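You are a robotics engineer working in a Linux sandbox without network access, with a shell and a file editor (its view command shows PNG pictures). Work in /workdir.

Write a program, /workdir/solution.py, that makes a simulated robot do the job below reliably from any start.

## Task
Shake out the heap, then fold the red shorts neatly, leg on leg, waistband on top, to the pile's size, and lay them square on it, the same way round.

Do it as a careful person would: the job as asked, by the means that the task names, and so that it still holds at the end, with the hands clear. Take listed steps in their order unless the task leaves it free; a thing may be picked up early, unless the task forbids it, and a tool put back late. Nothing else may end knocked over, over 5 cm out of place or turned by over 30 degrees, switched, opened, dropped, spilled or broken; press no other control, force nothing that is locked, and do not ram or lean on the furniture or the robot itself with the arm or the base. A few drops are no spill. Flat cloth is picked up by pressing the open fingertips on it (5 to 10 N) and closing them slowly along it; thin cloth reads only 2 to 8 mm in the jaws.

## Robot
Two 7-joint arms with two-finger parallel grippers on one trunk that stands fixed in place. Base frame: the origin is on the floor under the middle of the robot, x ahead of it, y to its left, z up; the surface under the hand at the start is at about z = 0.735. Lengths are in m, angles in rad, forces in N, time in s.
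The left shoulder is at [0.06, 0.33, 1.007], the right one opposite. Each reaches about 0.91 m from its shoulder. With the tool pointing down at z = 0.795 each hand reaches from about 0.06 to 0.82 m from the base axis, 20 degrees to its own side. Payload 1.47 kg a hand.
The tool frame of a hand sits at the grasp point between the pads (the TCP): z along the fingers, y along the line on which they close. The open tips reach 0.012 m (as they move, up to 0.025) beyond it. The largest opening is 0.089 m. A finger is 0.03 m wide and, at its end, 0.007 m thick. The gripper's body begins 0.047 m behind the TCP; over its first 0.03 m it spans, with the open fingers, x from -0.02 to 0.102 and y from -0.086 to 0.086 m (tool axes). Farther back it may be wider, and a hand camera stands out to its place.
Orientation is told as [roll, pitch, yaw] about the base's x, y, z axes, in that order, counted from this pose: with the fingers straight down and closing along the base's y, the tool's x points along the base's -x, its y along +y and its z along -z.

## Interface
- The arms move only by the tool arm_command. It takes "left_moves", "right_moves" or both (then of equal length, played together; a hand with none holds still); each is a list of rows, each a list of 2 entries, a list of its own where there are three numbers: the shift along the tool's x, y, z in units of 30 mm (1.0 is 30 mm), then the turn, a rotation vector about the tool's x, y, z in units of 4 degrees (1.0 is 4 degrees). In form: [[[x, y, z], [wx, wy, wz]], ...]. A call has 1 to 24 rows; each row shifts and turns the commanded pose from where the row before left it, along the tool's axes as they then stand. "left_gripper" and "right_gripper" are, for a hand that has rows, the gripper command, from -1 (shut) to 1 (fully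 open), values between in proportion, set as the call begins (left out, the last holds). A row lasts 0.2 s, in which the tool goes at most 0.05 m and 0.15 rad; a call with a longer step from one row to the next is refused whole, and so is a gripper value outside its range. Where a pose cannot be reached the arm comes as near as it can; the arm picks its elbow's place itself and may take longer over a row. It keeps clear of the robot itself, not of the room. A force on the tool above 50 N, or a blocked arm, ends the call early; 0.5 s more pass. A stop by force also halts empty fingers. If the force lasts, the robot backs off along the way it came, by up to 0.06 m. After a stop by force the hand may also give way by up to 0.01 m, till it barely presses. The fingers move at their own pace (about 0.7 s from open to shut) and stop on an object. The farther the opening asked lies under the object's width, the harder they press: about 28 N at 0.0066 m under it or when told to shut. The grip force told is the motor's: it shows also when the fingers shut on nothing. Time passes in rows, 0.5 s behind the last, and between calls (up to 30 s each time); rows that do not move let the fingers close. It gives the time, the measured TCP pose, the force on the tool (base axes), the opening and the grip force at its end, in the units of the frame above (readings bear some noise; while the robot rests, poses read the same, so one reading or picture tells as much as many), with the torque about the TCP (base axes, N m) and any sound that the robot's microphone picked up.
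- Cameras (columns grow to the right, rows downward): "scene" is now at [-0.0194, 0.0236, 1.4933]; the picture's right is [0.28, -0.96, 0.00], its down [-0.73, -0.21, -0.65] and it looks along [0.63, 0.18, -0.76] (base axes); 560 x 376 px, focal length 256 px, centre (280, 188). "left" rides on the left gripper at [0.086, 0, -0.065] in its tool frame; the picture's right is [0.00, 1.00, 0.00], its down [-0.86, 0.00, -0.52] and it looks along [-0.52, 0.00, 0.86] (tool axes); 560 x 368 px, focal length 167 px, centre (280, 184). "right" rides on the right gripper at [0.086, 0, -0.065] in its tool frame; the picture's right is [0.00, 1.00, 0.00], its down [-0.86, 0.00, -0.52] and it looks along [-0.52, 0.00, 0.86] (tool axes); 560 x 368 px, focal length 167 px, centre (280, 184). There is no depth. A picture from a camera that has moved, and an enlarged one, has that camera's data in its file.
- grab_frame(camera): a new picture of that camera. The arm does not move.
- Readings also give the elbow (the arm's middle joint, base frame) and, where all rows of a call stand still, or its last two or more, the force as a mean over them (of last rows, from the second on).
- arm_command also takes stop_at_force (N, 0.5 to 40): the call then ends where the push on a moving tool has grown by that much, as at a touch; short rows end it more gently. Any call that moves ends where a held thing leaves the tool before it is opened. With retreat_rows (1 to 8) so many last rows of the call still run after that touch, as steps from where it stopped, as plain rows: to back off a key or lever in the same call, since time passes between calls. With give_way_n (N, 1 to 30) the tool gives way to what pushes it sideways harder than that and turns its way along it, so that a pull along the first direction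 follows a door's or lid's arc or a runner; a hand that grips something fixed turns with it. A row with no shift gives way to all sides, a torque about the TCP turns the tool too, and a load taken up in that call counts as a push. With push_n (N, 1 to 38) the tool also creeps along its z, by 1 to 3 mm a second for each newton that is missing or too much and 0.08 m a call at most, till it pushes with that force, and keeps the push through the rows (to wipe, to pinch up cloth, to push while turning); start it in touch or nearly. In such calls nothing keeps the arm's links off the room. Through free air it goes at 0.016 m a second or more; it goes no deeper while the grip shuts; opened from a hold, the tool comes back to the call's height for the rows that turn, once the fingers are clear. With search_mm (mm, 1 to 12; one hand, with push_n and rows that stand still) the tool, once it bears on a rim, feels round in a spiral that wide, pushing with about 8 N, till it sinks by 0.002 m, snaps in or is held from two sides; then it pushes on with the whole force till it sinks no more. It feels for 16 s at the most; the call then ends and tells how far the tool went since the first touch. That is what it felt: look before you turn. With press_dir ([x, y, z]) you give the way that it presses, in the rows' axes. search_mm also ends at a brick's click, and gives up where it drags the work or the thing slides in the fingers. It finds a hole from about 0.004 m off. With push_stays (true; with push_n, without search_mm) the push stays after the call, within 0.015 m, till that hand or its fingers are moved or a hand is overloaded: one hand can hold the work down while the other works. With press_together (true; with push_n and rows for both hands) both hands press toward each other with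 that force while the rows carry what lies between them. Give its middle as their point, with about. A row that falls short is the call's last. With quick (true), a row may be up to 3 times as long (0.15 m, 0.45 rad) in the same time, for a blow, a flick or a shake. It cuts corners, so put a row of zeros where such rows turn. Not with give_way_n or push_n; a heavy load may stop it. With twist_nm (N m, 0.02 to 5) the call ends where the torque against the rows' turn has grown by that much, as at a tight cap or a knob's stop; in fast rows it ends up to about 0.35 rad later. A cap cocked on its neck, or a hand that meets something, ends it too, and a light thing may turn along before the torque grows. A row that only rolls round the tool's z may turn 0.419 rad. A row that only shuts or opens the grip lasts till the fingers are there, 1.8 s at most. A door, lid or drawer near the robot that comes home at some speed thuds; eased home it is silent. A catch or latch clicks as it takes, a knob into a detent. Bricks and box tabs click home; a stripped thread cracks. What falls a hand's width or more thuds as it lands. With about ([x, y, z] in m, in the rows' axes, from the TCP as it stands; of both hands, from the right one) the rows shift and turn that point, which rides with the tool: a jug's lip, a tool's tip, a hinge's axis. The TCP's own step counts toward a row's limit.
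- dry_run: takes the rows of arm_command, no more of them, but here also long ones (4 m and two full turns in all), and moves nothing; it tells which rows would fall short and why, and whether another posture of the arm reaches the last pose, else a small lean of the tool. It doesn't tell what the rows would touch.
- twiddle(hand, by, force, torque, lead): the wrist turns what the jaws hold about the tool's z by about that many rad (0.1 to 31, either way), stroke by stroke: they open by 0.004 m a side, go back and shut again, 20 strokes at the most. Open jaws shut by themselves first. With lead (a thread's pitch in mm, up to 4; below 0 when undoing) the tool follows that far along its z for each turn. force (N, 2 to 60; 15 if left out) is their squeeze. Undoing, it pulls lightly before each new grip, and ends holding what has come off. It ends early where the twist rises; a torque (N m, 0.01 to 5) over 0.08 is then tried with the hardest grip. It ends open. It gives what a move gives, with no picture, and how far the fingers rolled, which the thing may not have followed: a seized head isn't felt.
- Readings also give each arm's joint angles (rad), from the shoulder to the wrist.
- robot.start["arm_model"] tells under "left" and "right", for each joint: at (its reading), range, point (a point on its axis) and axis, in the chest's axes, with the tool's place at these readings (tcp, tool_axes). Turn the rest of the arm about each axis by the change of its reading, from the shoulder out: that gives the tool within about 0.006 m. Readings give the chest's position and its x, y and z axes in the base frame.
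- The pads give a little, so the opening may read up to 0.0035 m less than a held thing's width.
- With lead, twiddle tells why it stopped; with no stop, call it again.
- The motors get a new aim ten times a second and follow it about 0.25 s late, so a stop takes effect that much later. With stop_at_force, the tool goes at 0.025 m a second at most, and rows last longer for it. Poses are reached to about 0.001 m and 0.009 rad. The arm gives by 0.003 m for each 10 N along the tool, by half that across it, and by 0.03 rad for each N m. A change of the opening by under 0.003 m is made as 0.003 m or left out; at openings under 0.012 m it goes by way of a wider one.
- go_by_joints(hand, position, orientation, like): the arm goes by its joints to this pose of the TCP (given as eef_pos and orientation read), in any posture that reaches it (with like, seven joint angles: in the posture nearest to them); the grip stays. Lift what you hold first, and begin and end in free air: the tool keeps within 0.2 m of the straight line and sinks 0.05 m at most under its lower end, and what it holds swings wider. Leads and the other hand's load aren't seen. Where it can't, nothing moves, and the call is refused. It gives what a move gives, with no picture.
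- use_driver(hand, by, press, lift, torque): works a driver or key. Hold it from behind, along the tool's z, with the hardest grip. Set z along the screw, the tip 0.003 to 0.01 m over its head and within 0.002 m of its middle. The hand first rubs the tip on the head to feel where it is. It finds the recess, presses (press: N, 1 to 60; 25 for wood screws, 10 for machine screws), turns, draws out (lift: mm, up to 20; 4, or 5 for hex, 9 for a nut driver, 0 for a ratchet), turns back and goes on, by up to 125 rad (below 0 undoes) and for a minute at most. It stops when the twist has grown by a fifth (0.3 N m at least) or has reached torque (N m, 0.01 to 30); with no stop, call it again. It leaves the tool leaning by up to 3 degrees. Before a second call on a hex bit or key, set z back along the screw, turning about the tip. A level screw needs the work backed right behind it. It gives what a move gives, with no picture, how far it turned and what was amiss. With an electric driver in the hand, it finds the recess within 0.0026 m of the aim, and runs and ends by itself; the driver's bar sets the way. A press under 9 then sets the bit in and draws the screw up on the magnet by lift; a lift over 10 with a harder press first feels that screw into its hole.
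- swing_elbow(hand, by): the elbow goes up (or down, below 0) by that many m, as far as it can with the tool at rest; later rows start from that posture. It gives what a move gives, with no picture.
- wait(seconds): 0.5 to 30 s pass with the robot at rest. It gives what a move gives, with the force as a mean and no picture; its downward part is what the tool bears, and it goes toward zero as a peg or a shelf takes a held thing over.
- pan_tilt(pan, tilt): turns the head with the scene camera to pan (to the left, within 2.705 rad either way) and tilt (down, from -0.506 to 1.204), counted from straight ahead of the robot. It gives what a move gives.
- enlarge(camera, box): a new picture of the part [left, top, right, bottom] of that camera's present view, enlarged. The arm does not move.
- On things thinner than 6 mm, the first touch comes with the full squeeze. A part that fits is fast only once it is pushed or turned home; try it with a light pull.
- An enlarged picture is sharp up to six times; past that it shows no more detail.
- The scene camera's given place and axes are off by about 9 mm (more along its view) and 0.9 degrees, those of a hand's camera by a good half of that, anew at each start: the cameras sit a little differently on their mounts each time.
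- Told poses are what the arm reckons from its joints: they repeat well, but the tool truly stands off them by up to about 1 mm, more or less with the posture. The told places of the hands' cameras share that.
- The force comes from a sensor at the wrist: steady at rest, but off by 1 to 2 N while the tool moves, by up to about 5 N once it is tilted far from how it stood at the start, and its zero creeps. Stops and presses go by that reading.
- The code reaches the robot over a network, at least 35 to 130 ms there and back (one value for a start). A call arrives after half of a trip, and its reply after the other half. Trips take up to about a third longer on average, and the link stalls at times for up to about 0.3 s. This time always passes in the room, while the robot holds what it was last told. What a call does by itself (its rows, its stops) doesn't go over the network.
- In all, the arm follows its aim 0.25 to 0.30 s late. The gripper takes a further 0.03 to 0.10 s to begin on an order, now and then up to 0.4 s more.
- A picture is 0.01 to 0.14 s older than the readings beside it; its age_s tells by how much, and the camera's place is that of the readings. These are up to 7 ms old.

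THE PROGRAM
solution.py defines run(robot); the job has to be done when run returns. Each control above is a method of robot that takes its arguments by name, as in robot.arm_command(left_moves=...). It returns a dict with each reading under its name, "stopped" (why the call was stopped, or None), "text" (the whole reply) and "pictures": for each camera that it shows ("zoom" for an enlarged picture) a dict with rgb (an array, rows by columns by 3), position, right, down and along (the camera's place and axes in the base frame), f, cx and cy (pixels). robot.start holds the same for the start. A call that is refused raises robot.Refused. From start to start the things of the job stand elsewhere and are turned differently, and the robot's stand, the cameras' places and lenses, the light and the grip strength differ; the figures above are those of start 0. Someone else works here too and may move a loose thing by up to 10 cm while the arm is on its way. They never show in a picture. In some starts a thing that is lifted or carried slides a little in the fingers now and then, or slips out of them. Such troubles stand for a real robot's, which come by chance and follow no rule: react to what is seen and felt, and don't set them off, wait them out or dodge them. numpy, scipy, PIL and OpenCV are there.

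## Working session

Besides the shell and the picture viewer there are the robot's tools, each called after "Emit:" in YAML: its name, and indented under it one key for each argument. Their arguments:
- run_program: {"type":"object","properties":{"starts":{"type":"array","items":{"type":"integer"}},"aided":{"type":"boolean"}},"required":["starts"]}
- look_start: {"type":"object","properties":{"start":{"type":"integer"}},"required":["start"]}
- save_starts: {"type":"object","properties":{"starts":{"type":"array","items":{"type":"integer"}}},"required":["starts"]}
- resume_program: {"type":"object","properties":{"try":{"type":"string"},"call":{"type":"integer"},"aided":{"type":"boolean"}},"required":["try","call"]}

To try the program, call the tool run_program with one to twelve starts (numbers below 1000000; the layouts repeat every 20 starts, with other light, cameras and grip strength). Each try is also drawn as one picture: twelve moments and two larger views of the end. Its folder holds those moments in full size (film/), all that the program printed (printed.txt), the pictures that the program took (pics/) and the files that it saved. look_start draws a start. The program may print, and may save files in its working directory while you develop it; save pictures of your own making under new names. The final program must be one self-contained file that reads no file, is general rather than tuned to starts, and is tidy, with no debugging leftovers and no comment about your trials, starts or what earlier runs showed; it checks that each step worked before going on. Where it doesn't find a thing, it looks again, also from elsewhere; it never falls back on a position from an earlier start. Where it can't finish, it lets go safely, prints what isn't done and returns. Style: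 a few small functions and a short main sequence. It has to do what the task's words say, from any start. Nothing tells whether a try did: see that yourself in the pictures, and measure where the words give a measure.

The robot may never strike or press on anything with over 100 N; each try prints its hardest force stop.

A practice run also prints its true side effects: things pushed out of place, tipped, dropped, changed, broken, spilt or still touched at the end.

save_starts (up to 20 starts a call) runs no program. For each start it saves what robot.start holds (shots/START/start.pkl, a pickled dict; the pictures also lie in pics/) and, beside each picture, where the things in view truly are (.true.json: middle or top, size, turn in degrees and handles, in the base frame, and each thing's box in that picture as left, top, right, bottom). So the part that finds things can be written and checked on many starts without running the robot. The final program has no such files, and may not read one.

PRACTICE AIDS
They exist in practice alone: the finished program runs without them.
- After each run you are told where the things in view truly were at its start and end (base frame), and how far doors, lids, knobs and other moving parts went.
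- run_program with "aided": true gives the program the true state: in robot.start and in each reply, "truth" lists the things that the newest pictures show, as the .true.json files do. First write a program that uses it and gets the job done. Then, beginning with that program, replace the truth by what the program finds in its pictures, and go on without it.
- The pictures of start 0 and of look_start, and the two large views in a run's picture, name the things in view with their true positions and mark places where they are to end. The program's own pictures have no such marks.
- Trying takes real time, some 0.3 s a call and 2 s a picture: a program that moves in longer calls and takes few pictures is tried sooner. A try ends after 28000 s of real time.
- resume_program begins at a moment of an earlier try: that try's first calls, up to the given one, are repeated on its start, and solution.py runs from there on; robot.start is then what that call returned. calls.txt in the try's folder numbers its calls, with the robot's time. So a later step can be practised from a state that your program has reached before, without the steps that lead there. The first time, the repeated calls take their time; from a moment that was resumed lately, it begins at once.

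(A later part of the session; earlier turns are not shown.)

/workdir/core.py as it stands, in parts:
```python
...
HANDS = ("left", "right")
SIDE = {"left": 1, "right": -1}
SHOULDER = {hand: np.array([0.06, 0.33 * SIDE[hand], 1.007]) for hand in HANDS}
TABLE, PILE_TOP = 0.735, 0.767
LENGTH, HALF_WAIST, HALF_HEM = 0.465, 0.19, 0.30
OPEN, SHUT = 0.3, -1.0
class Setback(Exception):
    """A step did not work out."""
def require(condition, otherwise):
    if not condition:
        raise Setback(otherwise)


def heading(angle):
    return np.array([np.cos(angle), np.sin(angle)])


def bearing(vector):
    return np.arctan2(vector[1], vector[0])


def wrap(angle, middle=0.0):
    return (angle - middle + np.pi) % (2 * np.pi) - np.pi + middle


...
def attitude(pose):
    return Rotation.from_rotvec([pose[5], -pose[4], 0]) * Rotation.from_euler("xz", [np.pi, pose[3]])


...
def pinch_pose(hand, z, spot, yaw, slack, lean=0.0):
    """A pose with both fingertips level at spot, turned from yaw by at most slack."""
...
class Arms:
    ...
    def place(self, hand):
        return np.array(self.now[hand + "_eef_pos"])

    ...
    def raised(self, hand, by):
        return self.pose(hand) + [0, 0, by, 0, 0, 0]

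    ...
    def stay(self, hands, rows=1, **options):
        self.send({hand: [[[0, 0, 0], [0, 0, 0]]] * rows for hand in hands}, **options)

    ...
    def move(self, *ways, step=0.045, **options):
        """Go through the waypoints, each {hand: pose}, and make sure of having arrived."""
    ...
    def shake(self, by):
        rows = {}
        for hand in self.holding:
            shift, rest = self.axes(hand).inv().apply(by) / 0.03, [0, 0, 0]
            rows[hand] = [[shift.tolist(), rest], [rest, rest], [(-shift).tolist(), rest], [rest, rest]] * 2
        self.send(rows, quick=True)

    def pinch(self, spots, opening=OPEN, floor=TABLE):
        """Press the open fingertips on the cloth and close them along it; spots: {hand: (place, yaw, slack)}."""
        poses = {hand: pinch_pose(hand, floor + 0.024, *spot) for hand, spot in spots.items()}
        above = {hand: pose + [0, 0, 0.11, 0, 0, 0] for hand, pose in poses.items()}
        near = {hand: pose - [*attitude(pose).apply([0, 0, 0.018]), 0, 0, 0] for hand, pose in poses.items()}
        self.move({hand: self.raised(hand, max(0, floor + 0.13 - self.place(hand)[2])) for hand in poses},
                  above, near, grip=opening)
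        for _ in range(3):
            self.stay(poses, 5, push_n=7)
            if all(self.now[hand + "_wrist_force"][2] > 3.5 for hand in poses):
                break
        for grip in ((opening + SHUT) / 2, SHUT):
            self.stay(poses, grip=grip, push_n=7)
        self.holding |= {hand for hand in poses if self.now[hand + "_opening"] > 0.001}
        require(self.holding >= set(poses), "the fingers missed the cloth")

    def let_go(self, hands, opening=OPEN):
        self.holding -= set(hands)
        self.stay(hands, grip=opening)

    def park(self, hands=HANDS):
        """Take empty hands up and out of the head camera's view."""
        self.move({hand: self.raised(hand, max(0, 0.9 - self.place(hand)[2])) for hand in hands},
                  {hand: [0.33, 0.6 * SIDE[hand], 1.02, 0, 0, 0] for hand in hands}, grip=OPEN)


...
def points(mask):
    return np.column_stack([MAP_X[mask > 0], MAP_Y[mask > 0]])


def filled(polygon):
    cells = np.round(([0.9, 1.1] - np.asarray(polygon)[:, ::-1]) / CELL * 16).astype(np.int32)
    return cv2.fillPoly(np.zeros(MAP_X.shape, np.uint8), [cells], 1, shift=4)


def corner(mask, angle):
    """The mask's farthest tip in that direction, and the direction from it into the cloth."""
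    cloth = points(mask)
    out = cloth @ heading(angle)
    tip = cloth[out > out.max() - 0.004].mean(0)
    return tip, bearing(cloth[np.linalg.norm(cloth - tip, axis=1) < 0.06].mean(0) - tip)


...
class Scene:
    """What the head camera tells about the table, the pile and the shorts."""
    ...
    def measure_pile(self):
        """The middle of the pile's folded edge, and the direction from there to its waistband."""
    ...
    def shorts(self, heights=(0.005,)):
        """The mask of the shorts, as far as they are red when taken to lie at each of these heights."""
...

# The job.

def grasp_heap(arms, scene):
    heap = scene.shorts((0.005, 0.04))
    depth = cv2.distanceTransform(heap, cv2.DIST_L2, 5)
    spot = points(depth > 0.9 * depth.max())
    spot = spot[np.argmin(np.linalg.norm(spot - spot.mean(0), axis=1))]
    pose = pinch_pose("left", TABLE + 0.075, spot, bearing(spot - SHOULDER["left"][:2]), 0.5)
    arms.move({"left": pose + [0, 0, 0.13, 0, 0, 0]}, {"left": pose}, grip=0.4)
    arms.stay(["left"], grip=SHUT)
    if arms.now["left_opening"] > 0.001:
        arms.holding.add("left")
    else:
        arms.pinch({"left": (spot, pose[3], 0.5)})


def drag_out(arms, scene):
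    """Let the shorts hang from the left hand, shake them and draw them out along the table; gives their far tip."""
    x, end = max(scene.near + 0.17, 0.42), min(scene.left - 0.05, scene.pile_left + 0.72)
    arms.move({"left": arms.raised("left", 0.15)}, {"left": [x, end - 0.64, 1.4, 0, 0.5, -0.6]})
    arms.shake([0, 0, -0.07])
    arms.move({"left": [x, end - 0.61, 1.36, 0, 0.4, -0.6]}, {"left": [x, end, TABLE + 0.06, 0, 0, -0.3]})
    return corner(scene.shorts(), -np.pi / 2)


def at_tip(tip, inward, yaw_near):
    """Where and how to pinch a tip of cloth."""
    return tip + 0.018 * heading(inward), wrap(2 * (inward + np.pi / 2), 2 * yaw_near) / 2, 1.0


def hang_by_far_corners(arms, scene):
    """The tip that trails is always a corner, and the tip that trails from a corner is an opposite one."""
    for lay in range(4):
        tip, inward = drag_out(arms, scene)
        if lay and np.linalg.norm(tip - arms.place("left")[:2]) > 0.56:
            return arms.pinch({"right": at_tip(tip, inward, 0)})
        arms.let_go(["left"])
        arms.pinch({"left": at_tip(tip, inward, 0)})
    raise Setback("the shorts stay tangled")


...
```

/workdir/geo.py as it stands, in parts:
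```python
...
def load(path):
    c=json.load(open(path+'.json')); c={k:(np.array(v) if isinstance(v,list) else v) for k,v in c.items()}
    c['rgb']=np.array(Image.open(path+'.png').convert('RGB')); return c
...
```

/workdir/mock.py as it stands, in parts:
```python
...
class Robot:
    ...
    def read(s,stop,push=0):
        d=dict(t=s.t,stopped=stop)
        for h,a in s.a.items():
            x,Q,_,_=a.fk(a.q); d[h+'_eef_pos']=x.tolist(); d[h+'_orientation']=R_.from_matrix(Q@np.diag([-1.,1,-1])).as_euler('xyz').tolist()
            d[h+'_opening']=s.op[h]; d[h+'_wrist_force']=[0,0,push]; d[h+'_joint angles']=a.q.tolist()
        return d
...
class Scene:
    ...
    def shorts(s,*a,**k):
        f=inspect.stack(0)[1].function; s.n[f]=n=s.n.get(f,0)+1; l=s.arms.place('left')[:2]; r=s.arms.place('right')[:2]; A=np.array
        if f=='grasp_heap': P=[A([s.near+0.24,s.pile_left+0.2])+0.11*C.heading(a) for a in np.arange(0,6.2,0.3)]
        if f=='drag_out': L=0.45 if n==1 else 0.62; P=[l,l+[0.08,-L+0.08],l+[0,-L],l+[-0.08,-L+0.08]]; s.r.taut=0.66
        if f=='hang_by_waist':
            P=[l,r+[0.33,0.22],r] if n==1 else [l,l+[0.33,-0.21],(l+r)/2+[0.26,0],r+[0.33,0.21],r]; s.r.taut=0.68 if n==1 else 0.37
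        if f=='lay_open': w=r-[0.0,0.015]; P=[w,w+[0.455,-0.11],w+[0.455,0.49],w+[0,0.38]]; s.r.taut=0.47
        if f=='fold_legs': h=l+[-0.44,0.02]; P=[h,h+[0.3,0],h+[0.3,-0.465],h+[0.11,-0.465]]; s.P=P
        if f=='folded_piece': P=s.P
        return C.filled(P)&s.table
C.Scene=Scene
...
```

View /workdir/view/a.png

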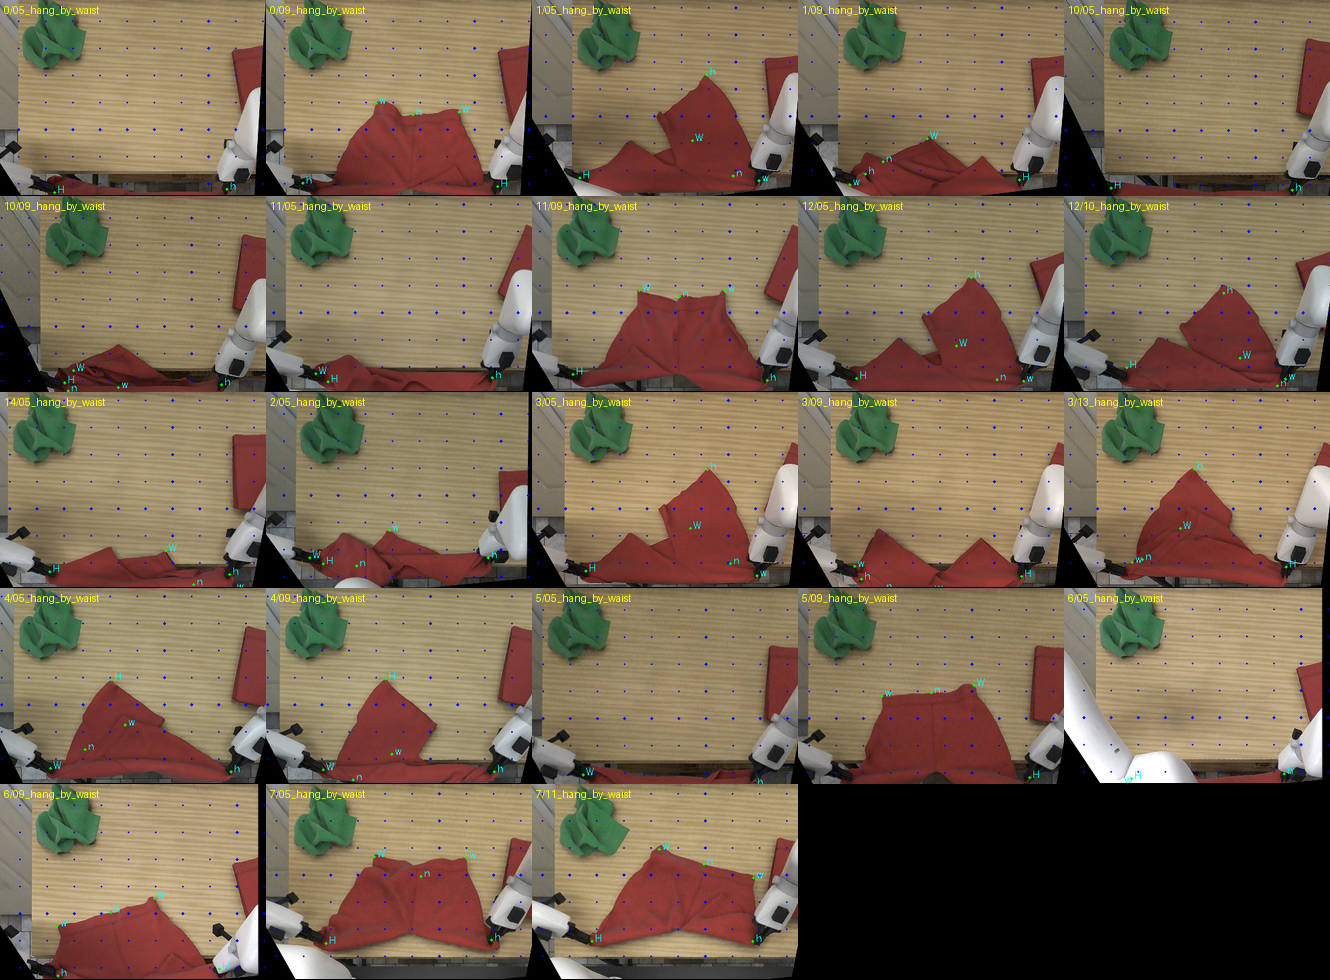

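```bash
cd /workdir; cp core.py core_006.py; python3 - <<'E'
s=open('core.py').read()
i=s.index('# The job.')
head=s[:i]
head=head.replace("attitude(pose).apply([0, 0, 0.018])","attitude(pose).apply([0, 0, 0.011])")
head=head.replace("LENGTH, HALF_WAIST, HALF_HEM = 0.465, 0.19, 0.30","LENGTH, HALF_WAIST, HALF_HEM, FOLD = 0.465, 0.19, 0.29, 0.268")
head=head.replace("""            self.stay(poses, 5, push_n=7)
""","""            self.stay(poses, 6, push_n=7)
""")
job='''# The job.

def grasp_heap(arms, scene):
    heap = scene.shorts((0.005, 0.04))
    depth = cv2.distanceTransform(heap, cv2.DIST_L2, 5)
    spot = points(depth > 0.9 * depth.max())
    spot = spot[np.argmin(np.linalg.norm(spot - spot.mean(0), axis=1))]
    pose = pinch_pose("left", TABLE + 0.075, spot, bearing(spot - SHOULDER["left"][:2]), 0.5)
    arms.move({"left": pose + [0, 0, 0.13, 0, 0, 0]}, {"left": pose}, grip=0.4)
    arms.stay(["left"], grip=SHUT)
    if arms.now["left_opening"] > 0.001:
        arms.holding.add("left")
    else:
        arms.pinch({"left": (spot, pose[3], 0.5)})


def drag_out(arms, scene):
    """Let the shorts hang from the left hand, shake them and draw them out along the table; gives their far tip."""
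    x, end = max(scene.near + 0.19, 0.42), min(scene.left - 0.05, scene.pile_left + 0.72)
    arms.move({"left": arms.raised("left", 0.15)}, {"left": [x, end - 0.64, 1.4, 0, 0.5, -0.6]})
    arms.shake([0, 0, -0.07])
    arms.move({"left": [x, end - 0.61, 1.36, 0, 0.4, -0.6]}, {"left": [x, end, TABLE + 0.05, 0, 0, -0.3]})
    return corner(scene.shorts(), -np.pi / 2)


def at_tip(tip, inward, inset=0.018, slack=1.0):
    """Where and how to pinch a tip of cloth: with the fingers closing across it."""
    return tip + inset * heading(inward), wrap(2 * inward) / 2, slack


def across_tip(tip, inward, inset=0.018, slack=1.0):
    return tip + inset * heading(inward), wrap(2 * (inward + np.pi / 2)) / 2, slack


def pair(middle, z, across, width, yaws, lean=(0, 0), rise=0.0, inward=0.5):
    """Both hands a width apart, leaning toward each other; the left one lies in the direction across, higher by rise."""
    return {hand: np.array([*(middle + SIDE[hand] * width / 2 * heading(across)), z + SIDE[hand] * rise / 2, yaws[hand],
                            *(lean - SIDE[hand] * inward * heading(across))]) for hand in HANDS}


def shake_taut(arms, middle, z, across, yaws, **stance):
    """Lift the shorts by both hands, draw the held edge taut and shake them; gives the hands' level distance."""
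    width = np.sqrt(max(arms.width() ** 2 - stance.get("rise", 0) ** 2, 0.03)) - 0.015
    arms.move({hand: arms.raised(hand, 0.1) for hand in HANDS}, pair(middle, z, across, width, yaws, **stance))
    arms.move({hand: arms.pose(hand) + [*(0.16 * SIDE[hand] * heading(across)), 0, 0, 0, 0] for hand in HANDS},
              stop_at_force=4)
    require(arms.now["stopped"], "the cloth does not come taut")
    width = np.linalg.norm((arms.place("left") - arms.place("right"))[:2]) - 0.015
    arms.move(pair(middle, z, across, width, yaws, **stance))
    arms.shake([0, 0, -0.07])
    return width


def spread(arms, scene):
    """Shake the shorts between both hands and, if these are far apart, lay them out toward the robot."""
    yaws = {hand: arms.pose(hand)[3] for hand in HANDS}
    end = np.array([scene.near + 0.06, min(scene.pile_left + 0.35, scene.left - 0.33)])
    width = shake_taut(arms, end + [0.22, -0.05], TABLE + 0.5, np.pi / 2, yaws, lean=(0.9, 0))
    if width < 0.53:
        return None
    arms.move(pair(end + [0.42, -0.08], TABLE + 0.44, np.pi / 2, width, yaws, (1.0, 0)),
              pair(end, TABLE + 0.04, np.pi / 2, width, yaws, (0.2, 0)))
    return scene.shorts()


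def unfold(arms, scene):
    """Regrasp the trailing tip until the hands hold both hem corners; gives the waist corners that then show."""
    grasp_heap(arms, scene)
    for lay in range(10):
        if "right" not in arms.holding:
            tip, inward = drag_out(arms, scene)
            hand = "right" if lay and np.linalg.norm(tip - arms.place("left")[:2]) > 0.56 else "left"
        else:
            cloth = spread(arms, scene)
            if cloth is None:
                arms.let_go(["right"])
                arms.park(["right"])
                continue
            waist = {hand: corner(cloth, 0.45 * SIDE[hand]) for hand in HANDS}
            depths = [waist[hand][0][0] - arms.place(hand)[0] for hand in HANDS]
            if min(depths) > 0.22 and 0.26 < np.linalg.norm(waist["left"][0] - waist["right"][0]) < 0.42:
                return waist
            tip, inward = corner(cloth, 0)
            hand = min(HANDS, key=lambda hand: abs(arms.place(hand)[1] - tip[1]))
            if max(depths) < 0.32:
                arms.let_go(["right"])
                arms.park(["right"])
                hand = "left"
        if hand in arms.holding:
            arms.let_go([hand])
        arms.pinch({hand: (at_tip if "right" in arms.holding or "left" in arms.holding and len(arms.holding) == 1 and hand == "right" and abs(inward) > 2.3 or abs(inward) > 2.3 else across_tip)(tip, inward)})
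    raise Setback("the shorts stay tangled")


def lay_corner(arms, source, target):
    """Fold one corner over onto another."""
    spot, _, _ = at_tip(*source, inset=V["inset"])
    way = target[0] - source[0]
    arms.pinch({"left": (spot, wrap(2 * (bearing(way) + V["ridge"])) / 2, 0.5)}, opening=V["opening"])
    start = arms.pose("left")
    goal = np.array([*(target[0] + 0.006 * heading(target[1])), TABLE + 0.035, start[3], 0, 0])
    arc = [start + (goal - start) * part + [0, 0, height, 0, 0, 0] for part, height in ((0.1, 0.07), (0.45, 0.15), (0.9, 0.06), (1, 0))]
    arms.move(*({"left": pose} for pose in arc), step=0.035)
    arms.let_go(["left"], -0.2)
    arms.park(["left"])


def double_corners(arms, scene, waist):
    """Lay waist corner on waist corner and hem corner on hem corner, and take hold of both pairs."""
    arms.move({"right": arms.pose("right") + [0, 0.05, 0, 0, 0, 0]})
    arms.let_go(HANDS)
    arms.park(["right"])
    lay_corner(arms, waist["left"], waist["right"])
    cloth = scene.shorts()
    hem = corner(cloth, -2.0)
    lay_corner(arms, corner(cloth, 2.0), hem)
    cloth = scene.shorts()
    along = bearing(waist["right"][0] - hem[0])
    arms.pinch({"left": (waist["right"][0] + 0.026 * heading(waist["right"][1]), along, 0.4),
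                "right": (hem[0] + 0.026 * heading(hem[1]), along, 0.4)}, opening=0.5)


def lay_doubled(arms, scene):
    """Shake the shorts out by both side seams at once and lay them down leg on leg, the waistband farthest."""
    flare, turn = HALF_HEM - HALF_WAIST, TURN
    middle = np.array([scene.near + 0.05 + LENGTH / 2, scene.pile_left + 0.36])
    yaws = {hand: 0.6 for hand in HANDS}
    width = shake_taut(arms, np.array([scene.near + 0.24, scene.pile_left + 0.27]), TABLE + 0.37, 0.6, yaws, rise=-flare, inward=0.3, lean=(0.2, 0))
    yaws, side = {hand: turn for hand in HANDS}, heading(turn + np.pi / 2)
    slant = np.arctan2(flare, width)
    arms.move(pair(middle + 0.03 * side, TABLE + 0.3, turn, width, yaws, rise=-flare, inward=0.2),
              pair(middle, TABLE + 0.24, turn, width, yaws, rise=-flare, inward=0.2),
              pair(middle - 0.21 * side, TABLE + 0.06, turn + slant * 0.85, np.hypot(width, flare), yaws, 0.2 * side, -0.02, 0.2),
              pair(middle - 0.255 * side, TABLE + 0.035, turn + slant, np.hypot(width, flare), yaws, 0.2 * side, 0, 0.2), step=0.035)
    arms.let_go(HANDS, -0.2)
    arms.park()


def folded_piece(scene):
    """The shorts folded leg on leg: their points, and the direction along their folded edge to the waistband."""
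    cloth = points(scene.shorts((0.003, 0.015)))
    stations = cloth[:, 0].max() - np.arange(0.06, 0.25, 0.01)
    slope = np.polyfit(stations, [cloth[abs(cloth[:, 0] - s) < 0.004, 1].max() for s in stations], 1)[0]
    return cloth, np.arctan(slope)


def fold_onto_pile(arms, scene):
    """Pick the shorts up along the crosswise fold and draw them onto the pile, waistband on top."""
    cloth, angle = folded_piece(scene)
    require(0.42 < np.ptp(cloth @ heading(angle)) < 0.52, "the shorts do not lie leg on leg")
    scene.measure_pile()
    ahead, left = heading(angle), heading(angle + np.pi / 2)
    fold = np.percentile(cloth @ ahead, 99.5) - FOLD
    edge = cloth[abs(cloth @ ahead - fold) < 0.01] @ left
    ends = {"left": edge.max() - 0.018, "right": edge.min() + 0.02}
    arms.pinch({hand: (fold * ahead + ends[hand] * left, angle + SIDE[hand] * np.pi / 2, 0.1, -0.15) for hand in HANDS},
               floor=TABLE + 0.004)
    width, final = arms.width(), scene.pile_angle

    def line(middle, z, direction, lean):
        yaws = {hand: direction + SIDE[hand] * np.pi / 2 for hand in HANDS}
        return pair(middle, z, direction + np.pi / 2, width, yaws, lean * heading(direction), inward=0.15)

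    start = (arms.place("left") + arms.place("right"))[:2] / 2
    goal = scene.pile_corner - (0.024 + width / 2) * heading(final + np.pi / 2) + 0.015 * heading(final)
    over = goal + 0.25 * heading(final)
    out = over + width / 2 * heading(final + np.pi / 2) - SHOULDER["left"][:2]
    over -= max(0, np.linalg.norm(out) - 0.875) * heading(bearing(out))
    arms.move(line(start, TABLE + 0.12, angle, 0), line(start, PILE_TOP + 0.3, angle, 0.3),
              line(over, PILE_TOP + 0.3, final, 0.7), step=0.035)
    arms.stay(HANDS, 4)
    arms.move(line(over, PILE_TOP + 0.275, final, 0.7), line(goal + 0.03 * heading(final), PILE_TOP + 0.07, final, 0.45),
              line(goal, PILE_TOP + 0.04, final, 0.45), step=0.025)
    arms.let_go(HANDS, -0.3)
    arms.move(line(goal - 0.04 * heading(final), PILE_TOP + 0.09, final, 0.3))
    arms.park()
    scene.measure_pile()


def recover(arms, scene):
    """Put down whatever is still held in the middle of the free table and take the hands away."""
    if len(arms.holding) == 2:
        arms.let_go(["right"])
    idle = [hand for hand in HANDS if hand not in arms.holding]
    arms.park(idle)
    for hand in list(arms.holding):
        x, y = scene.near + 0.27, scene.pile_left + 0.24
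        arms.move({hand: arms.raised(hand, max(0, 1.0 - arms.place(hand)[2]))}, {hand: [x, y, 1.35, 0, 0, 0]},
                  {hand: [x, y, TABLE + 0.15, 0, 0, 0]})
        arms.let_go([hand])
        arms.park([hand])


def run(robot):
    arms = Arms(robot)
    scene = Scene(robot, arms)
    for attempt in range(ATTEMPTS):
        try:
            if attempt:
                recover(arms, scene)
            double_corners(arms, scene, unfold(arms, scene))
            lay_doubled(arms, scene)
            fold_onto_pile(arms, scene)
            return
        except Setback as setback:
            print("Starting over:", setback)


ATTEMPTS = 3
TURN = 0.1
V = dict(inset=0.015, ridge=np.pi / 2, opening=0.1)
'''
job=job.replace('''(at_tip if "right" in arms.holding or "left" in arms.holding and len(arms.holding) == 1 and hand == "right" and abs(inward) > 2.3 or abs(inward) > 2.3 else across_tip)(tip, inward)''','across_tip(tip, inward)')
open('core.py','w').write(head+job)

m=open('mock.py').read()
a=m.index("        if f=='hang_by_waist':"); b=m.index("        return C.filled(P)&s.table")
m=m[:a]+'''        if f=='spread':
            P=[l,r+[0.41,0.17],r] if n==1 else [l,l+[0.33,-0.14],(l+r)/2+[0.31,0],r+[0.33,0.14],r]; s.r.taut=0.66; s.l,s.rr=l,r
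        if f=='double_corners':
            l,r=s.l,s.rr; P=[l+[0.03,-0.1],r+[0.33,0.3],r+[0.33,0.14],r+[0,0.04],(l+r)/2+[0.05,0]]; s.r.taut=0.5
        if f=='folded_piece':
            u=C.heading(C.TURN); v=C.heading(C.TURN+np.pi/2); h=A([s.near+0.06,s.pile_left+0.04]); P=[h,h+0.25*v,h+0.29*v+0.19*u,h+0.29*v+0.465*u,h+0.1*v+0.465*u,h+0.02*v+0.2*u]
'''+m[b:]
open('mock.py','w').write(m)
E
grep -n "def pinch_pose" -A9 core.py | head -3; time python3 mock.py > m0.txt; grep -c BAD m0.txt; grep -v BAD m0.txt | tr '\n' ';'; grep BAD m0.txt | cut -c1-330 | head -40
```

```text
65:def pinch_pose(hand, z, spot, yaw, slack, lean=0.0):
66-    """A pose with both fingertips level at spot, turned from yaw by at most slack."""
67-    turn, tilt = (a.ravel() for a in np.meshgrid(np.linspace(-slack, slack, 21), np.arange(-0.45, 0.86, 0.05)))
31
0 done 177;1 done 175;2 done 176;3 done 180;4 done 185;5 done 184;Starting over: the cloth lies out of reach;6 done 68;7 done 184;Starting over: the cloth lies out of reach;8 done 68;9 done 176;Starting over: an arm did not get through;10 done 154;11 done 178;12 done 181;13 done 179;14 done 184;15 done 180;Starting over: the cloth lies out of reach;16 done 68;17 done 175;18 done 182;19 done 175;0 BAD 144.2 lay_doubled {'err': 0.0, 'arm': -0.047, 'body': 0.18, 'low': 0.064, 'wall': 0.063, 'dq': 0.202} l[0.88, 0.15, 0.8, 0.1, 0.84, -0.17] q[0.2, 1.2, -0.0, 1.1, -0.0, 0.0, 0.3] r[0.39, 0.02, 0.83, 0.1, 0.18, 0.23] q[0.8, 0.1, 0.0, 2.4, 0.1, 0.3, 0.6]
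1 BAD 145.0 lay_doubled {'err': 0.0, 'arm': -0.042, 'body': 0.133, 'low': 0.047, 'wall': 0.035, 'dq': 0.252} l[0.82, 0.08, 0.77, 0.1, 0.57, -0.16] q[0.3, 1.1, -0.0, 1.1, -0.0, 0.3, 0.5] r[0.34, -0.07, 0.77, 0.1, 0.02, 0.14] q[0.8, 0.1, -0.0, 2.7, 0.3, 0.3, 0.4]
1 BAD 145.8 lay_doubled/let_go/stay {'err': 0.0, 'arm': 0.224, 'body': 0.168, 'low': 0.047, 'wall': 0.046, 'dq': 0.018} l[0.82, 0.08, 0.77, 0.1, 0.57, -0.16] q[0.3, 1.1, -0.0, 1.1, -0.0, 0.3, 0.5] r[0.34, -0.07, 0.77, 0.1, 0.02, 0.14] q[0.8, 0.1, -0.0, 2.7, 0.3, 0.3, 0.4]
1 BAD 150.4 lay_doubled/park {'err': 0.0, 'arm': 0.219, 'body': 0.169, 'low': 0.09, 'wall': 0.046, 'dq': 0.227} l[0.33, 0.6, 1.02, 0.0, -0.0, 0.0] q[-0.7, -0.3, -0.1, 2.2, -0.0, 1.3, -0.8] r[0.33, -0.6, 1.02, -0.0, -0.0, -0.0] q[-0.7, -0.3, -0.1, 2.2, -0.0, 1.3, -0.7]
2 BAD 143.2 lay_doubled {'err': 0.0, 'arm': -0.092, 'body': 0.091, 'low': 0.053, 'wall': 0.008, 'dq': 0.235} l[0.77, 0.19, 0.77, 0.1, 0.18, 0.05] q[0.2, 1.0, -0.0, 1.1, -0.1, 0.9, 0.4] r[0.29, 0.04, 0.77, 0.1, 0.17, 0.26] q[1.0, 0.2, -0.0, 2.6, -0.1, 0.0, 1.0]
2 BAD 144.0 lay_doubled/let_go/stay {'err': 0.0, 'arm': 0.204, 'body': 0.17, 'low': 0.053, 'wall': 0.01, 'dq': 0.007} l[0.77, 0.19, 0.77, 0.1, 0.18, 0.05] q[0.2, 1.0, -0.0, 1.1, -0.1, 0.9, 0.4] r[0.29, 0.04, 0.77, 0.1, 0.17, 0.26] q[1.0, 0.2, -0.0, 2.6, -0.1, 0.0, 1.0]
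2 BAD 148.2 lay_doubled/park {'err': 0.0, 'arm': 0.186, 'body': 0.151, 'low': 0.096, 'wall': 0.01, 'dq': 0.193} l[0.33, 0.6, 1.02, 0.0, -0.0, 0.0] q[-0.6, -0.3, -0.1, 2.2, -0.0, 1.3, -0.7] r[0.33, -0.6, 1.02, -0.0, -0.0, 0.0] q[-0.6, -0.3, -0.2, 2.2, -0.1, 1.3, -0.7]
2 BAD 167.0 fold_onto_pile {'err': 0.096, 'arm': 0.163, 'body': 0.152, 'low': 0.078, 'wall': 0.258, 'dq': 0.536} l[0.32, -0.03, 0.81, 1.64, 0.46, -0.12] q[2.3, 0.3, -1.3, 2.6, -0.3, 0.1, 3.0] r[0.34, -0.27, 0.81, -1.5, -0.28, 0.18] q[0.1, -0.1, -0.0, 2.7, 0.3, 0.9, 1.4]
3 BAD 146.6 lay_doubled {'err': 0.0, 'arm': -0.022, 'body': 0.157, 'low': 0.026, 'wall': 0.049, 'dq': 0.235} l[0.85, 0.05, 0.77, 0.1, 0.9, -0.31] q[0.4, 1.3, -0.0, 1.1, -0.0, -0.2, 0.5] r[0.37, -0.1, 0.77, 0.1, 0.02, 0.17] q[0.7, 0.1, -0.0, 2.6, 0.4, 0.3, 0.2]
4 BAD 151.4 lay_doubled {'err': 0.0, 'arm': 0.046, 'body': 0.144, 'low': 0.029, 'wall': 0.044, 'dq': 0.213} l[0.81, -0.05, 0.78, 0.1, 0.87, -0.43] q[0.5, 1.3, -0.0, 1.0, 0.0, -0.2, 0.6] r[0.33, -0.19, 0.79, 0.1, -0.28, 0.14] q[0.5, -0.0, -0.1, 2.7, 0.3, 0.8, -0.0]
5 BAD 150.0 lay_doubled {'err': 0.0, 'arm': 0.024, 'body': 0.168, 'low': 0.039, 'wall': 0.069, 'dq': 0.221} l[0.87, 0.0, 0.79, 0.1, 0.93, -0.33] q[0.4, 1.5, -0.1, 0.6, 0.1, 0.0, 0.5] r[0.39, -0.13, 0.81, 0.1, 0.05, 0.16] q[0.6, -0.0, -0.1, 2.7, 0.3, 0.4, 0.2]
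5 BAD 151.0 lay_doubled {'err': 0.125, 'arm': 0.217, 'body': 0.172, 'low': 0.033, 'wall': 0.077, 'dq': 0.222} l[0.86, -0.03, 0.78, 0.1, 0.9, -0.38] q[0.4, 1.6, -0.1, 0.5, -0.0, 0.1, 0.6] r[0.4, -0.18, 0.77, 0.1, -0.04, 0.23] q[0.4, 0.1, -0.1, 2.6, 0.6, 0.4, -0.2]
7 BAD 151.8 lay_doubled {'err': 0.0, 'arm': 0.026, 'body': 0.092, 'low': 0.045, 'wall': 0.021, 'dq': 0.193} l[0.75, -0.04, 0.77, 0.1, 0.42, -0.19] q[0.5, 1.1, -0.0, 1.1, -0.0, 0.5, 0.6] r[0.27, -0.19, 0.77, 0.1, -0.37, -0.13] q[0.6, 0.0, -0.1, 2.7, 0.1, 0.8, 0.4]
7 BAD 152.6 lay_doubled/let_go/stay {'err': 0.0, 'arm': 0.183, 'body': 0.166, 'low': 0.045, 'wall': 0.032, 'dq': 0.033} l[0.75, -0.04, 0.77, 0.1, 0.42, -0.19] q[0.5, 1.1, -0.0, 1.1, -0.0, 0.5, 0.6] r[0.27, -0.19, 0.77, 0.1, -0.37, -0.13] q[0.6, 0.0, -0.1, 2.7, 0.1, 0.8, 0.4]
7 BAD 157.4 lay_doubled/park {'err': 0.0, 'arm': 0.183, 'body': 0.142, 'low': 0.088, 'wall': 0.032, 'dq': 0.215} l[0.33, 0.6, 1.02, 0.0, -0.0, 0.0] q[-0.6, -0.3, -0.1, 2.2, -0.0, 1.3, -0.7] r[0.33, -0.6, 1.02, -0.0, -0.0, -0.0] q[-0.7, -0.3, -0.1, 2.2, -0.0, 1.3, -0.8]
9 BAD 145.4 lay_doubled {'err': 0.0, 'arm': -0.026, 'body': 0.156, 'low': 0.032, 'wall': 0.048, 'dq': 0.297} l[0.85, 0.06, 0.77, 0.1, 0.87, -0.22] q[0.4, 1.3, -0.2, 1.1, -0.0, -0.1, 0.5] r[0.37, -0.09, 0.77, 0.1, 0.05, 0.17] q[0.7, 0.1, -0.0, 2.6, 0.4, 0.3, 0.2]
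10 BAD 147.0 lay_doubled {'err': 0.0, 'arm': -0.015, 'body': 0.177, 'low': 0.042, 'wall': 0.07, 'dq': 0.263} l[0.88, 0.07, 0.79, 0.1, 0.93, -0.27] q[0.3, 1.4, -0.0, 0.8, 0.0, -0.0, 0.4] r[0.4, -0.07, 0.81, 0.1, 0.17, 0.25] q[0.7, 0.1, -0.0, 2.6, 0.5, 0.2, 0.1]
10 BAD 153.8 lay_doubled/park {'err': 0.859, 'arm': 0.203, 'body': 0.172, 'low': -0.219, 'wall': 0.08, 'dq': 3.6} l[0.62, 0.22, 1.02, -1.72, -0.21, 1.52] q[-2.5, -1.6, -2.4, -0.0, -2.3, 2.3, -1.8] r[0.33, -0.6, 1.02, -0.0, -0.0, -0.0] q[-0.7, -0.3, -0.1, 2.2, -0.0, 1.2, -0.8]
11 BAD 146.0 lay_doubled {'err': 0.0, 'arm': -0.03, 'body': 0.148, 'low': 0.037, 'wall': 0.044, 'dq': 0.244} l[0.84, 0.06, 0.77, 0.1, 0.72, -0.25] q[0.3, 1.2, 0.0, 1.1, -0.1, 0.1, 0.5] r[0.36, -0.09, 0.77, 0.1, 0.02, 0.14] q[0.7, 0.1, -0.0, 2.7, 0.3, 0.3, 0.3]
12 BAD 148.2 lay_doubled {'err': 0.0, 'arm': -0.0, 'body': 0.165, 'low': 0.052, 'wall': 0.053, 'dq': 0.172} l[0.85, 0.05, 0.79, 0.1, 0.84, -0.28] q[0.4, 1.2, -0.0, 1.1, 0.0, -0.1, 0.4] r[0.36, -0.08, 0.82, 0.1, 0.08, 0.15] q[0.8, -0.1, -0.1, 2.7, 0.2, 0.4, 0.4]
13 BAD 147.4 lay_doubled {'err': 0.0, 'arm': -0.021, 'body': 0.154, 'low': 0.043, 'wall': 0.047, 'dq': 0.218} l[0.84, 0.06, 0.78, 0.1, 0.75, -0.25] q[0.3, 1.2, -0.0, 1.1, -0.1, 0.1, 0.5] r[0.36, -0.08, 0.79, 0.1, 0.05, 0.14] q[0.8, 0.0, -0.1, 2.7, 0.2, 0.3, 0.4]
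14 BAD 150.2 lay_doubled {'err': 0.0, 'arm': 0.021, 'body': 0.146, 'low': 0.051, 'wall': 0.044, 'dq': 0.162} l[0.82, -0.0, 0.79, 0.1, 0.72, -0.27] q[0.4, 1.2, -0.0, 1.1, -0.1, 0.1, 0.6] r[0.33, -0.13, 0.81, 0.1, -0.13, 0.07] q[0.7, -0.1, -0.1, 2.7, 0.2, 0.6, 0.3]
15 BAD 146.2 lay_doubled {'err': 0.0, 'arm': -0.031, 'body': 0.143, 'low': 0.063, 'wall': 0.04, 'dq': 0.212} l[0.83, 0.09, 0.79, 0.1, 0.57, -0.12] q[0.3, 1.1, -0.0, 1.1, -0.1, 0.4, 0.5] r[0.34, -0.04, 0.81, 0.1, 0.08, 0.19] q[0.9, 0.0, -0.1, 2.7, 0.3, 0.3, 0.5]
15 BAD 147.2 lay_doubled {'err': 0.0, 'arm': 0.21, 'body': 0.167, 'low': 0.039, 'wall': 0.053, 'dq': 0.123} l[0.83, 0.05, 0.77, 0.1, 0.66, -0.25] q[0.3, 1.2, 0.0, 1.1, -0.1, 0.2, 0.5] r[0.35, -0.1, 0.77, 0.1, -0.01, 0.11] q[0.7, 0.1, -0.1, 2.7, 0.3, 0.4, 0.3]
15 BAD 148.0 lay_doubled/let_go/stay {'err': 0.0, 'arm': 0.227, 'body': 0.169, 'low': 0.039, 'wall': 0.054, 'dq': 0.024} l[0.83, 0.05, 0.77, 0.1, 0.66, -0.25] q[0.3, 1.2, 0.0, 1.1, -0.1, 0.2, 0.5] r[0.35, -0.1, 0.77, 0.1, -0.01, 0.11] q[0.7, 0.1, -0.0, 2.7, 0.3, 0.4, 0.3]
15 BAD 152.6 lay_doubled/park {'err': 0.0, 'arm': 0.221, 'body': 0.169, 'low': 0.082, 'wall': 0.054, 'dq': 0.229} l[0.33, 0.6, 1.02, 0.0, -0.0, 0.0] q[-0.7, -0.3, -0.1, 2.2, -0.0, 1.3, -0.8] r[0.33, -0.6, 1.02, -0.0, -0.0, -0.0] q[-0.7, -0.3, -0.1, 2.2, -0.0, 1.3, -0.8]
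17 BAD 144.2 lay_doubled {'err': 0.0, 'arm': -0.043, 'body': 0.18, 'low': 0.035, 'wall': 0.062, 'dq': 0.255} l[0.88, 0.11, 0.78, 0.1, 0.93, -0.25] q[0.3, 1.3, -0.0, 1.0, -0.1, -0.1, 0.4] r[0.4, -0.03, 0.79, 0.1, 0.17, 0.26] q[0.7, 0.2, 0.1, 2.6, 0.4, 0.1, 0.3]
18 BAD 148.0 lay_doubled {'err': 0.0, 'arm': -0.008, 'body': 0.146, 'low': 0.06, 'wall': 0.042, 'dq': 0.173} l[0.83, 0.05, 0.79, 0.1, 0.66, -0.12] q[0.4, 1.1, -0.1, 1.1, -0.1, 0.3, 0.6] r[0.34, -0.08, 0.81, 0.1, -0.01, 0.13] q[0.8, -0.0, -0.1, 2.7, 0.2, 0.5, 0.4]
19 BAD 145.0 lay_doubled {'err': 0.0, 'arm': -0.035, 'body': 0.142, 'low': 0.045, 'wall': 0.04, 'dq': 0.214} l[0.83, 0.07, 0.77, 0.1, 0.66, -0.13] q[0.4, 1.2, -0.1, 1.1, -0.1, 0.2, 0.6] r[0.35, -0.07, 0.77, 0.1, 0.05, 0.14] q[0.8, 0.1, -0.0, 2.7, 0.3, 0.3, 0.4]
19 BAD 145.8 lay_doubled/let_go/stay {'err': 0.0, 'arm': 0.215, 'body': 0.168, 'low': 0.045, 'wall': 0.055, 'dq': 0.019} l[0.83, 0.07, 0.77, 0.1, 0.66, -0.13] q[0.4, 1.2, -0.1, 1.1, -0.1, 0.2, 0.6] r[0.35, -0.07, 0.77, 0.1, 0.05, 0.14] q[0.7, 0.1, -0.0, 2.7, 0.3, 0.3, 0.4]
19 BAD 150.4 lay_doubled/park {'err': 0.0, 'arm': 0.208, 'body': 0.169, 'low': 0.088, 'wall': 0.055, 'dq': 0.23} l[0.33, 0.6, 1.02, 0.0, -0.0, 0.0] q[-0.7, -0.3, -0.1, 2.2, -0.0, 1.3, -0.8] r[0.33, -0.6, 1.02, -0.0, -0.0, -0.0] q[-0.7, -0.3, -0.1, 2.2, -0.0, 1.3, -0.8]
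real	1m16.832s
user	1m13.646s
sys	0m3.215s
```

```bash
cd /workdir; python3 - <<'E'
import pickle,numpy as np
from core import heading,SHOULDER
L=pickle.load(open('layouts.pkl','rb'))
for i,l in enumerate(L):
    u,v=heading(l['A']),heading(l['A']+np.pi/2); c=l['C']-0.133*u+0.161*v; pl=max(c[1],(c+0.257*u)[1])
    print(i,f"near {l['x0']:.2f} left {l['y1']:.2f} pile_left {pl:.2f} corner ({c[0]:.2f},{c[1]:.2f}) depth {c[0]-l['x0']:.2f} ang {np.degrees(l['A']):.0f}  Lreach far {np.linalg.norm(c+0.257*u-0.025*v-SHOULDER['left'][:2]):.2f}")
S=pickle.load(open('shots/0/start.pkl','rb')); print(np.round(S['arm_model']['left']['range'],2).tolist()); print(np.round(S['arm_model']['right']['range'],2).tolist())
E
grep -n "def lay_doubled" -B2 -A3 core.py | head; grep -v "BAD" m0.txt | head -3
```

```text
0 near 0.33 left 0.69 pile_left -0.08 corner (0.51,-0.13) depth 0.17 ang 11  Lreach far 0.83
1 near 0.28 left 0.60 pile_left -0.10 corner (0.43,-0.13) depth 0.15 ang 7  Lreach far 0.78
2 near 0.22 left 0.74 pile_left 0.01 corner (0.31,-0.01) depth 0.08 ang 4  Lreach far 0.61
3 near 0.30 left 0.59 pile_left -0.13 corner (0.47,-0.13) depth 0.17 ang -20  Lreach far 0.86
4 near 0.26 left 0.56 pile_left -0.25 corner (0.50,-0.25) depth 0.24 ang -9  Lreach far 0.95
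5 near 0.33 left 0.60 pile_left -0.21 corner (0.48,-0.21) depth 0.16 ang -3  Lreach far 0.89
6 near 0.33 left 0.74 pile_left 0.01 corner (0.41,-0.06) depth 0.08 ang 16  Lreach far 0.69
7 near 0.20 left 0.56 pile_left -0.22 corner (0.36,-0.22) depth 0.15 ang -9  Lreach far 0.82
8 near 0.28 left 0.71 pile_left 0.01 corner (0.45,-0.01) depth 0.17 ang 4  Lreach far 0.73
9 near 0.30 left 0.70 pile_left -0.12 corner (0.37,-0.12) depth 0.07 ang -2  Lreach far 0.74
10 near 0.34 left 0.59 pile_left -0.15 corner (0.55,-0.15) depth 0.21 ang -7  Lreach far 0.92
11 near 0.29 left 0.65 pile_left -0.12 corner (0.55,-0.12) depth 0.26 ang -21  Lreach far 0.92
12 near 0.30 left 0.59 pile_left -0.17 corner (0.41,-0.26) depth 0.11 ang 20  Lreach far 0.80
13 near 0.29 left 0.61 pile_left -0.14 corner (0.37,-0.23) depth 0.08 ang 21  Lreach far 0.75
14 near 0.27 left 0.60 pile_left -0.22 corner (0.49,-0.23) depth 0.21 ang 2  Lreach far 0.89
15 near 0.28 left 0.62 pile_left -0.13 corner (0.51,-0.13) depth 0.23 ang -9  Lreach far 0.88
16 near 0.29 left 0.73 pile_left -0.01 corner (0.42,-0.01) depth 0.13 ang -2  Lreach far 0.72
17 near 0.33 left 0.70 pile_left -0.09 corner (0.46,-0.16) depth 0.13 ang 16  Lreach far 0.79
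18 near 0.28 left 0.64 pile_left -0.17 corner (0.47,-0.19) depth 0.19 ang 5  Lreach far 0.85
19 near 0.28 left 0.65 pile_left -0.11 corner (0.48,-0.11) depth 0.19 ang 2  Lreach far 0.82
[[-3.05, 3.05], [-2.02, 2.06], [-3.05, 3.05], [-0.05, 3.16], [-3.05, 3.05], [-1.66, 3.11], [-3.05, 3.05]]
[[-3.05, 3.05], [-2.02, 2.06], [-3.05, 3.05], [-0.05, 3.16], [-3.05, 3.05], [-1.66, 3.11], [-3.05, 3.05]]
460-
461-
462:def lay_doubled(arms, scene):
463-    """Shake the shorts out by both side seams at once and lay them down leg on leg, the waistband farthest."""
464-    flare, turn = HALF_HEM - HALF_WAIST, TURN
465-    middle = np.array([scene.near + 0.05 + LENGTH / 2, scene.pile_left + 0.36])
0 done 177
1 done 175
2 done 176
```

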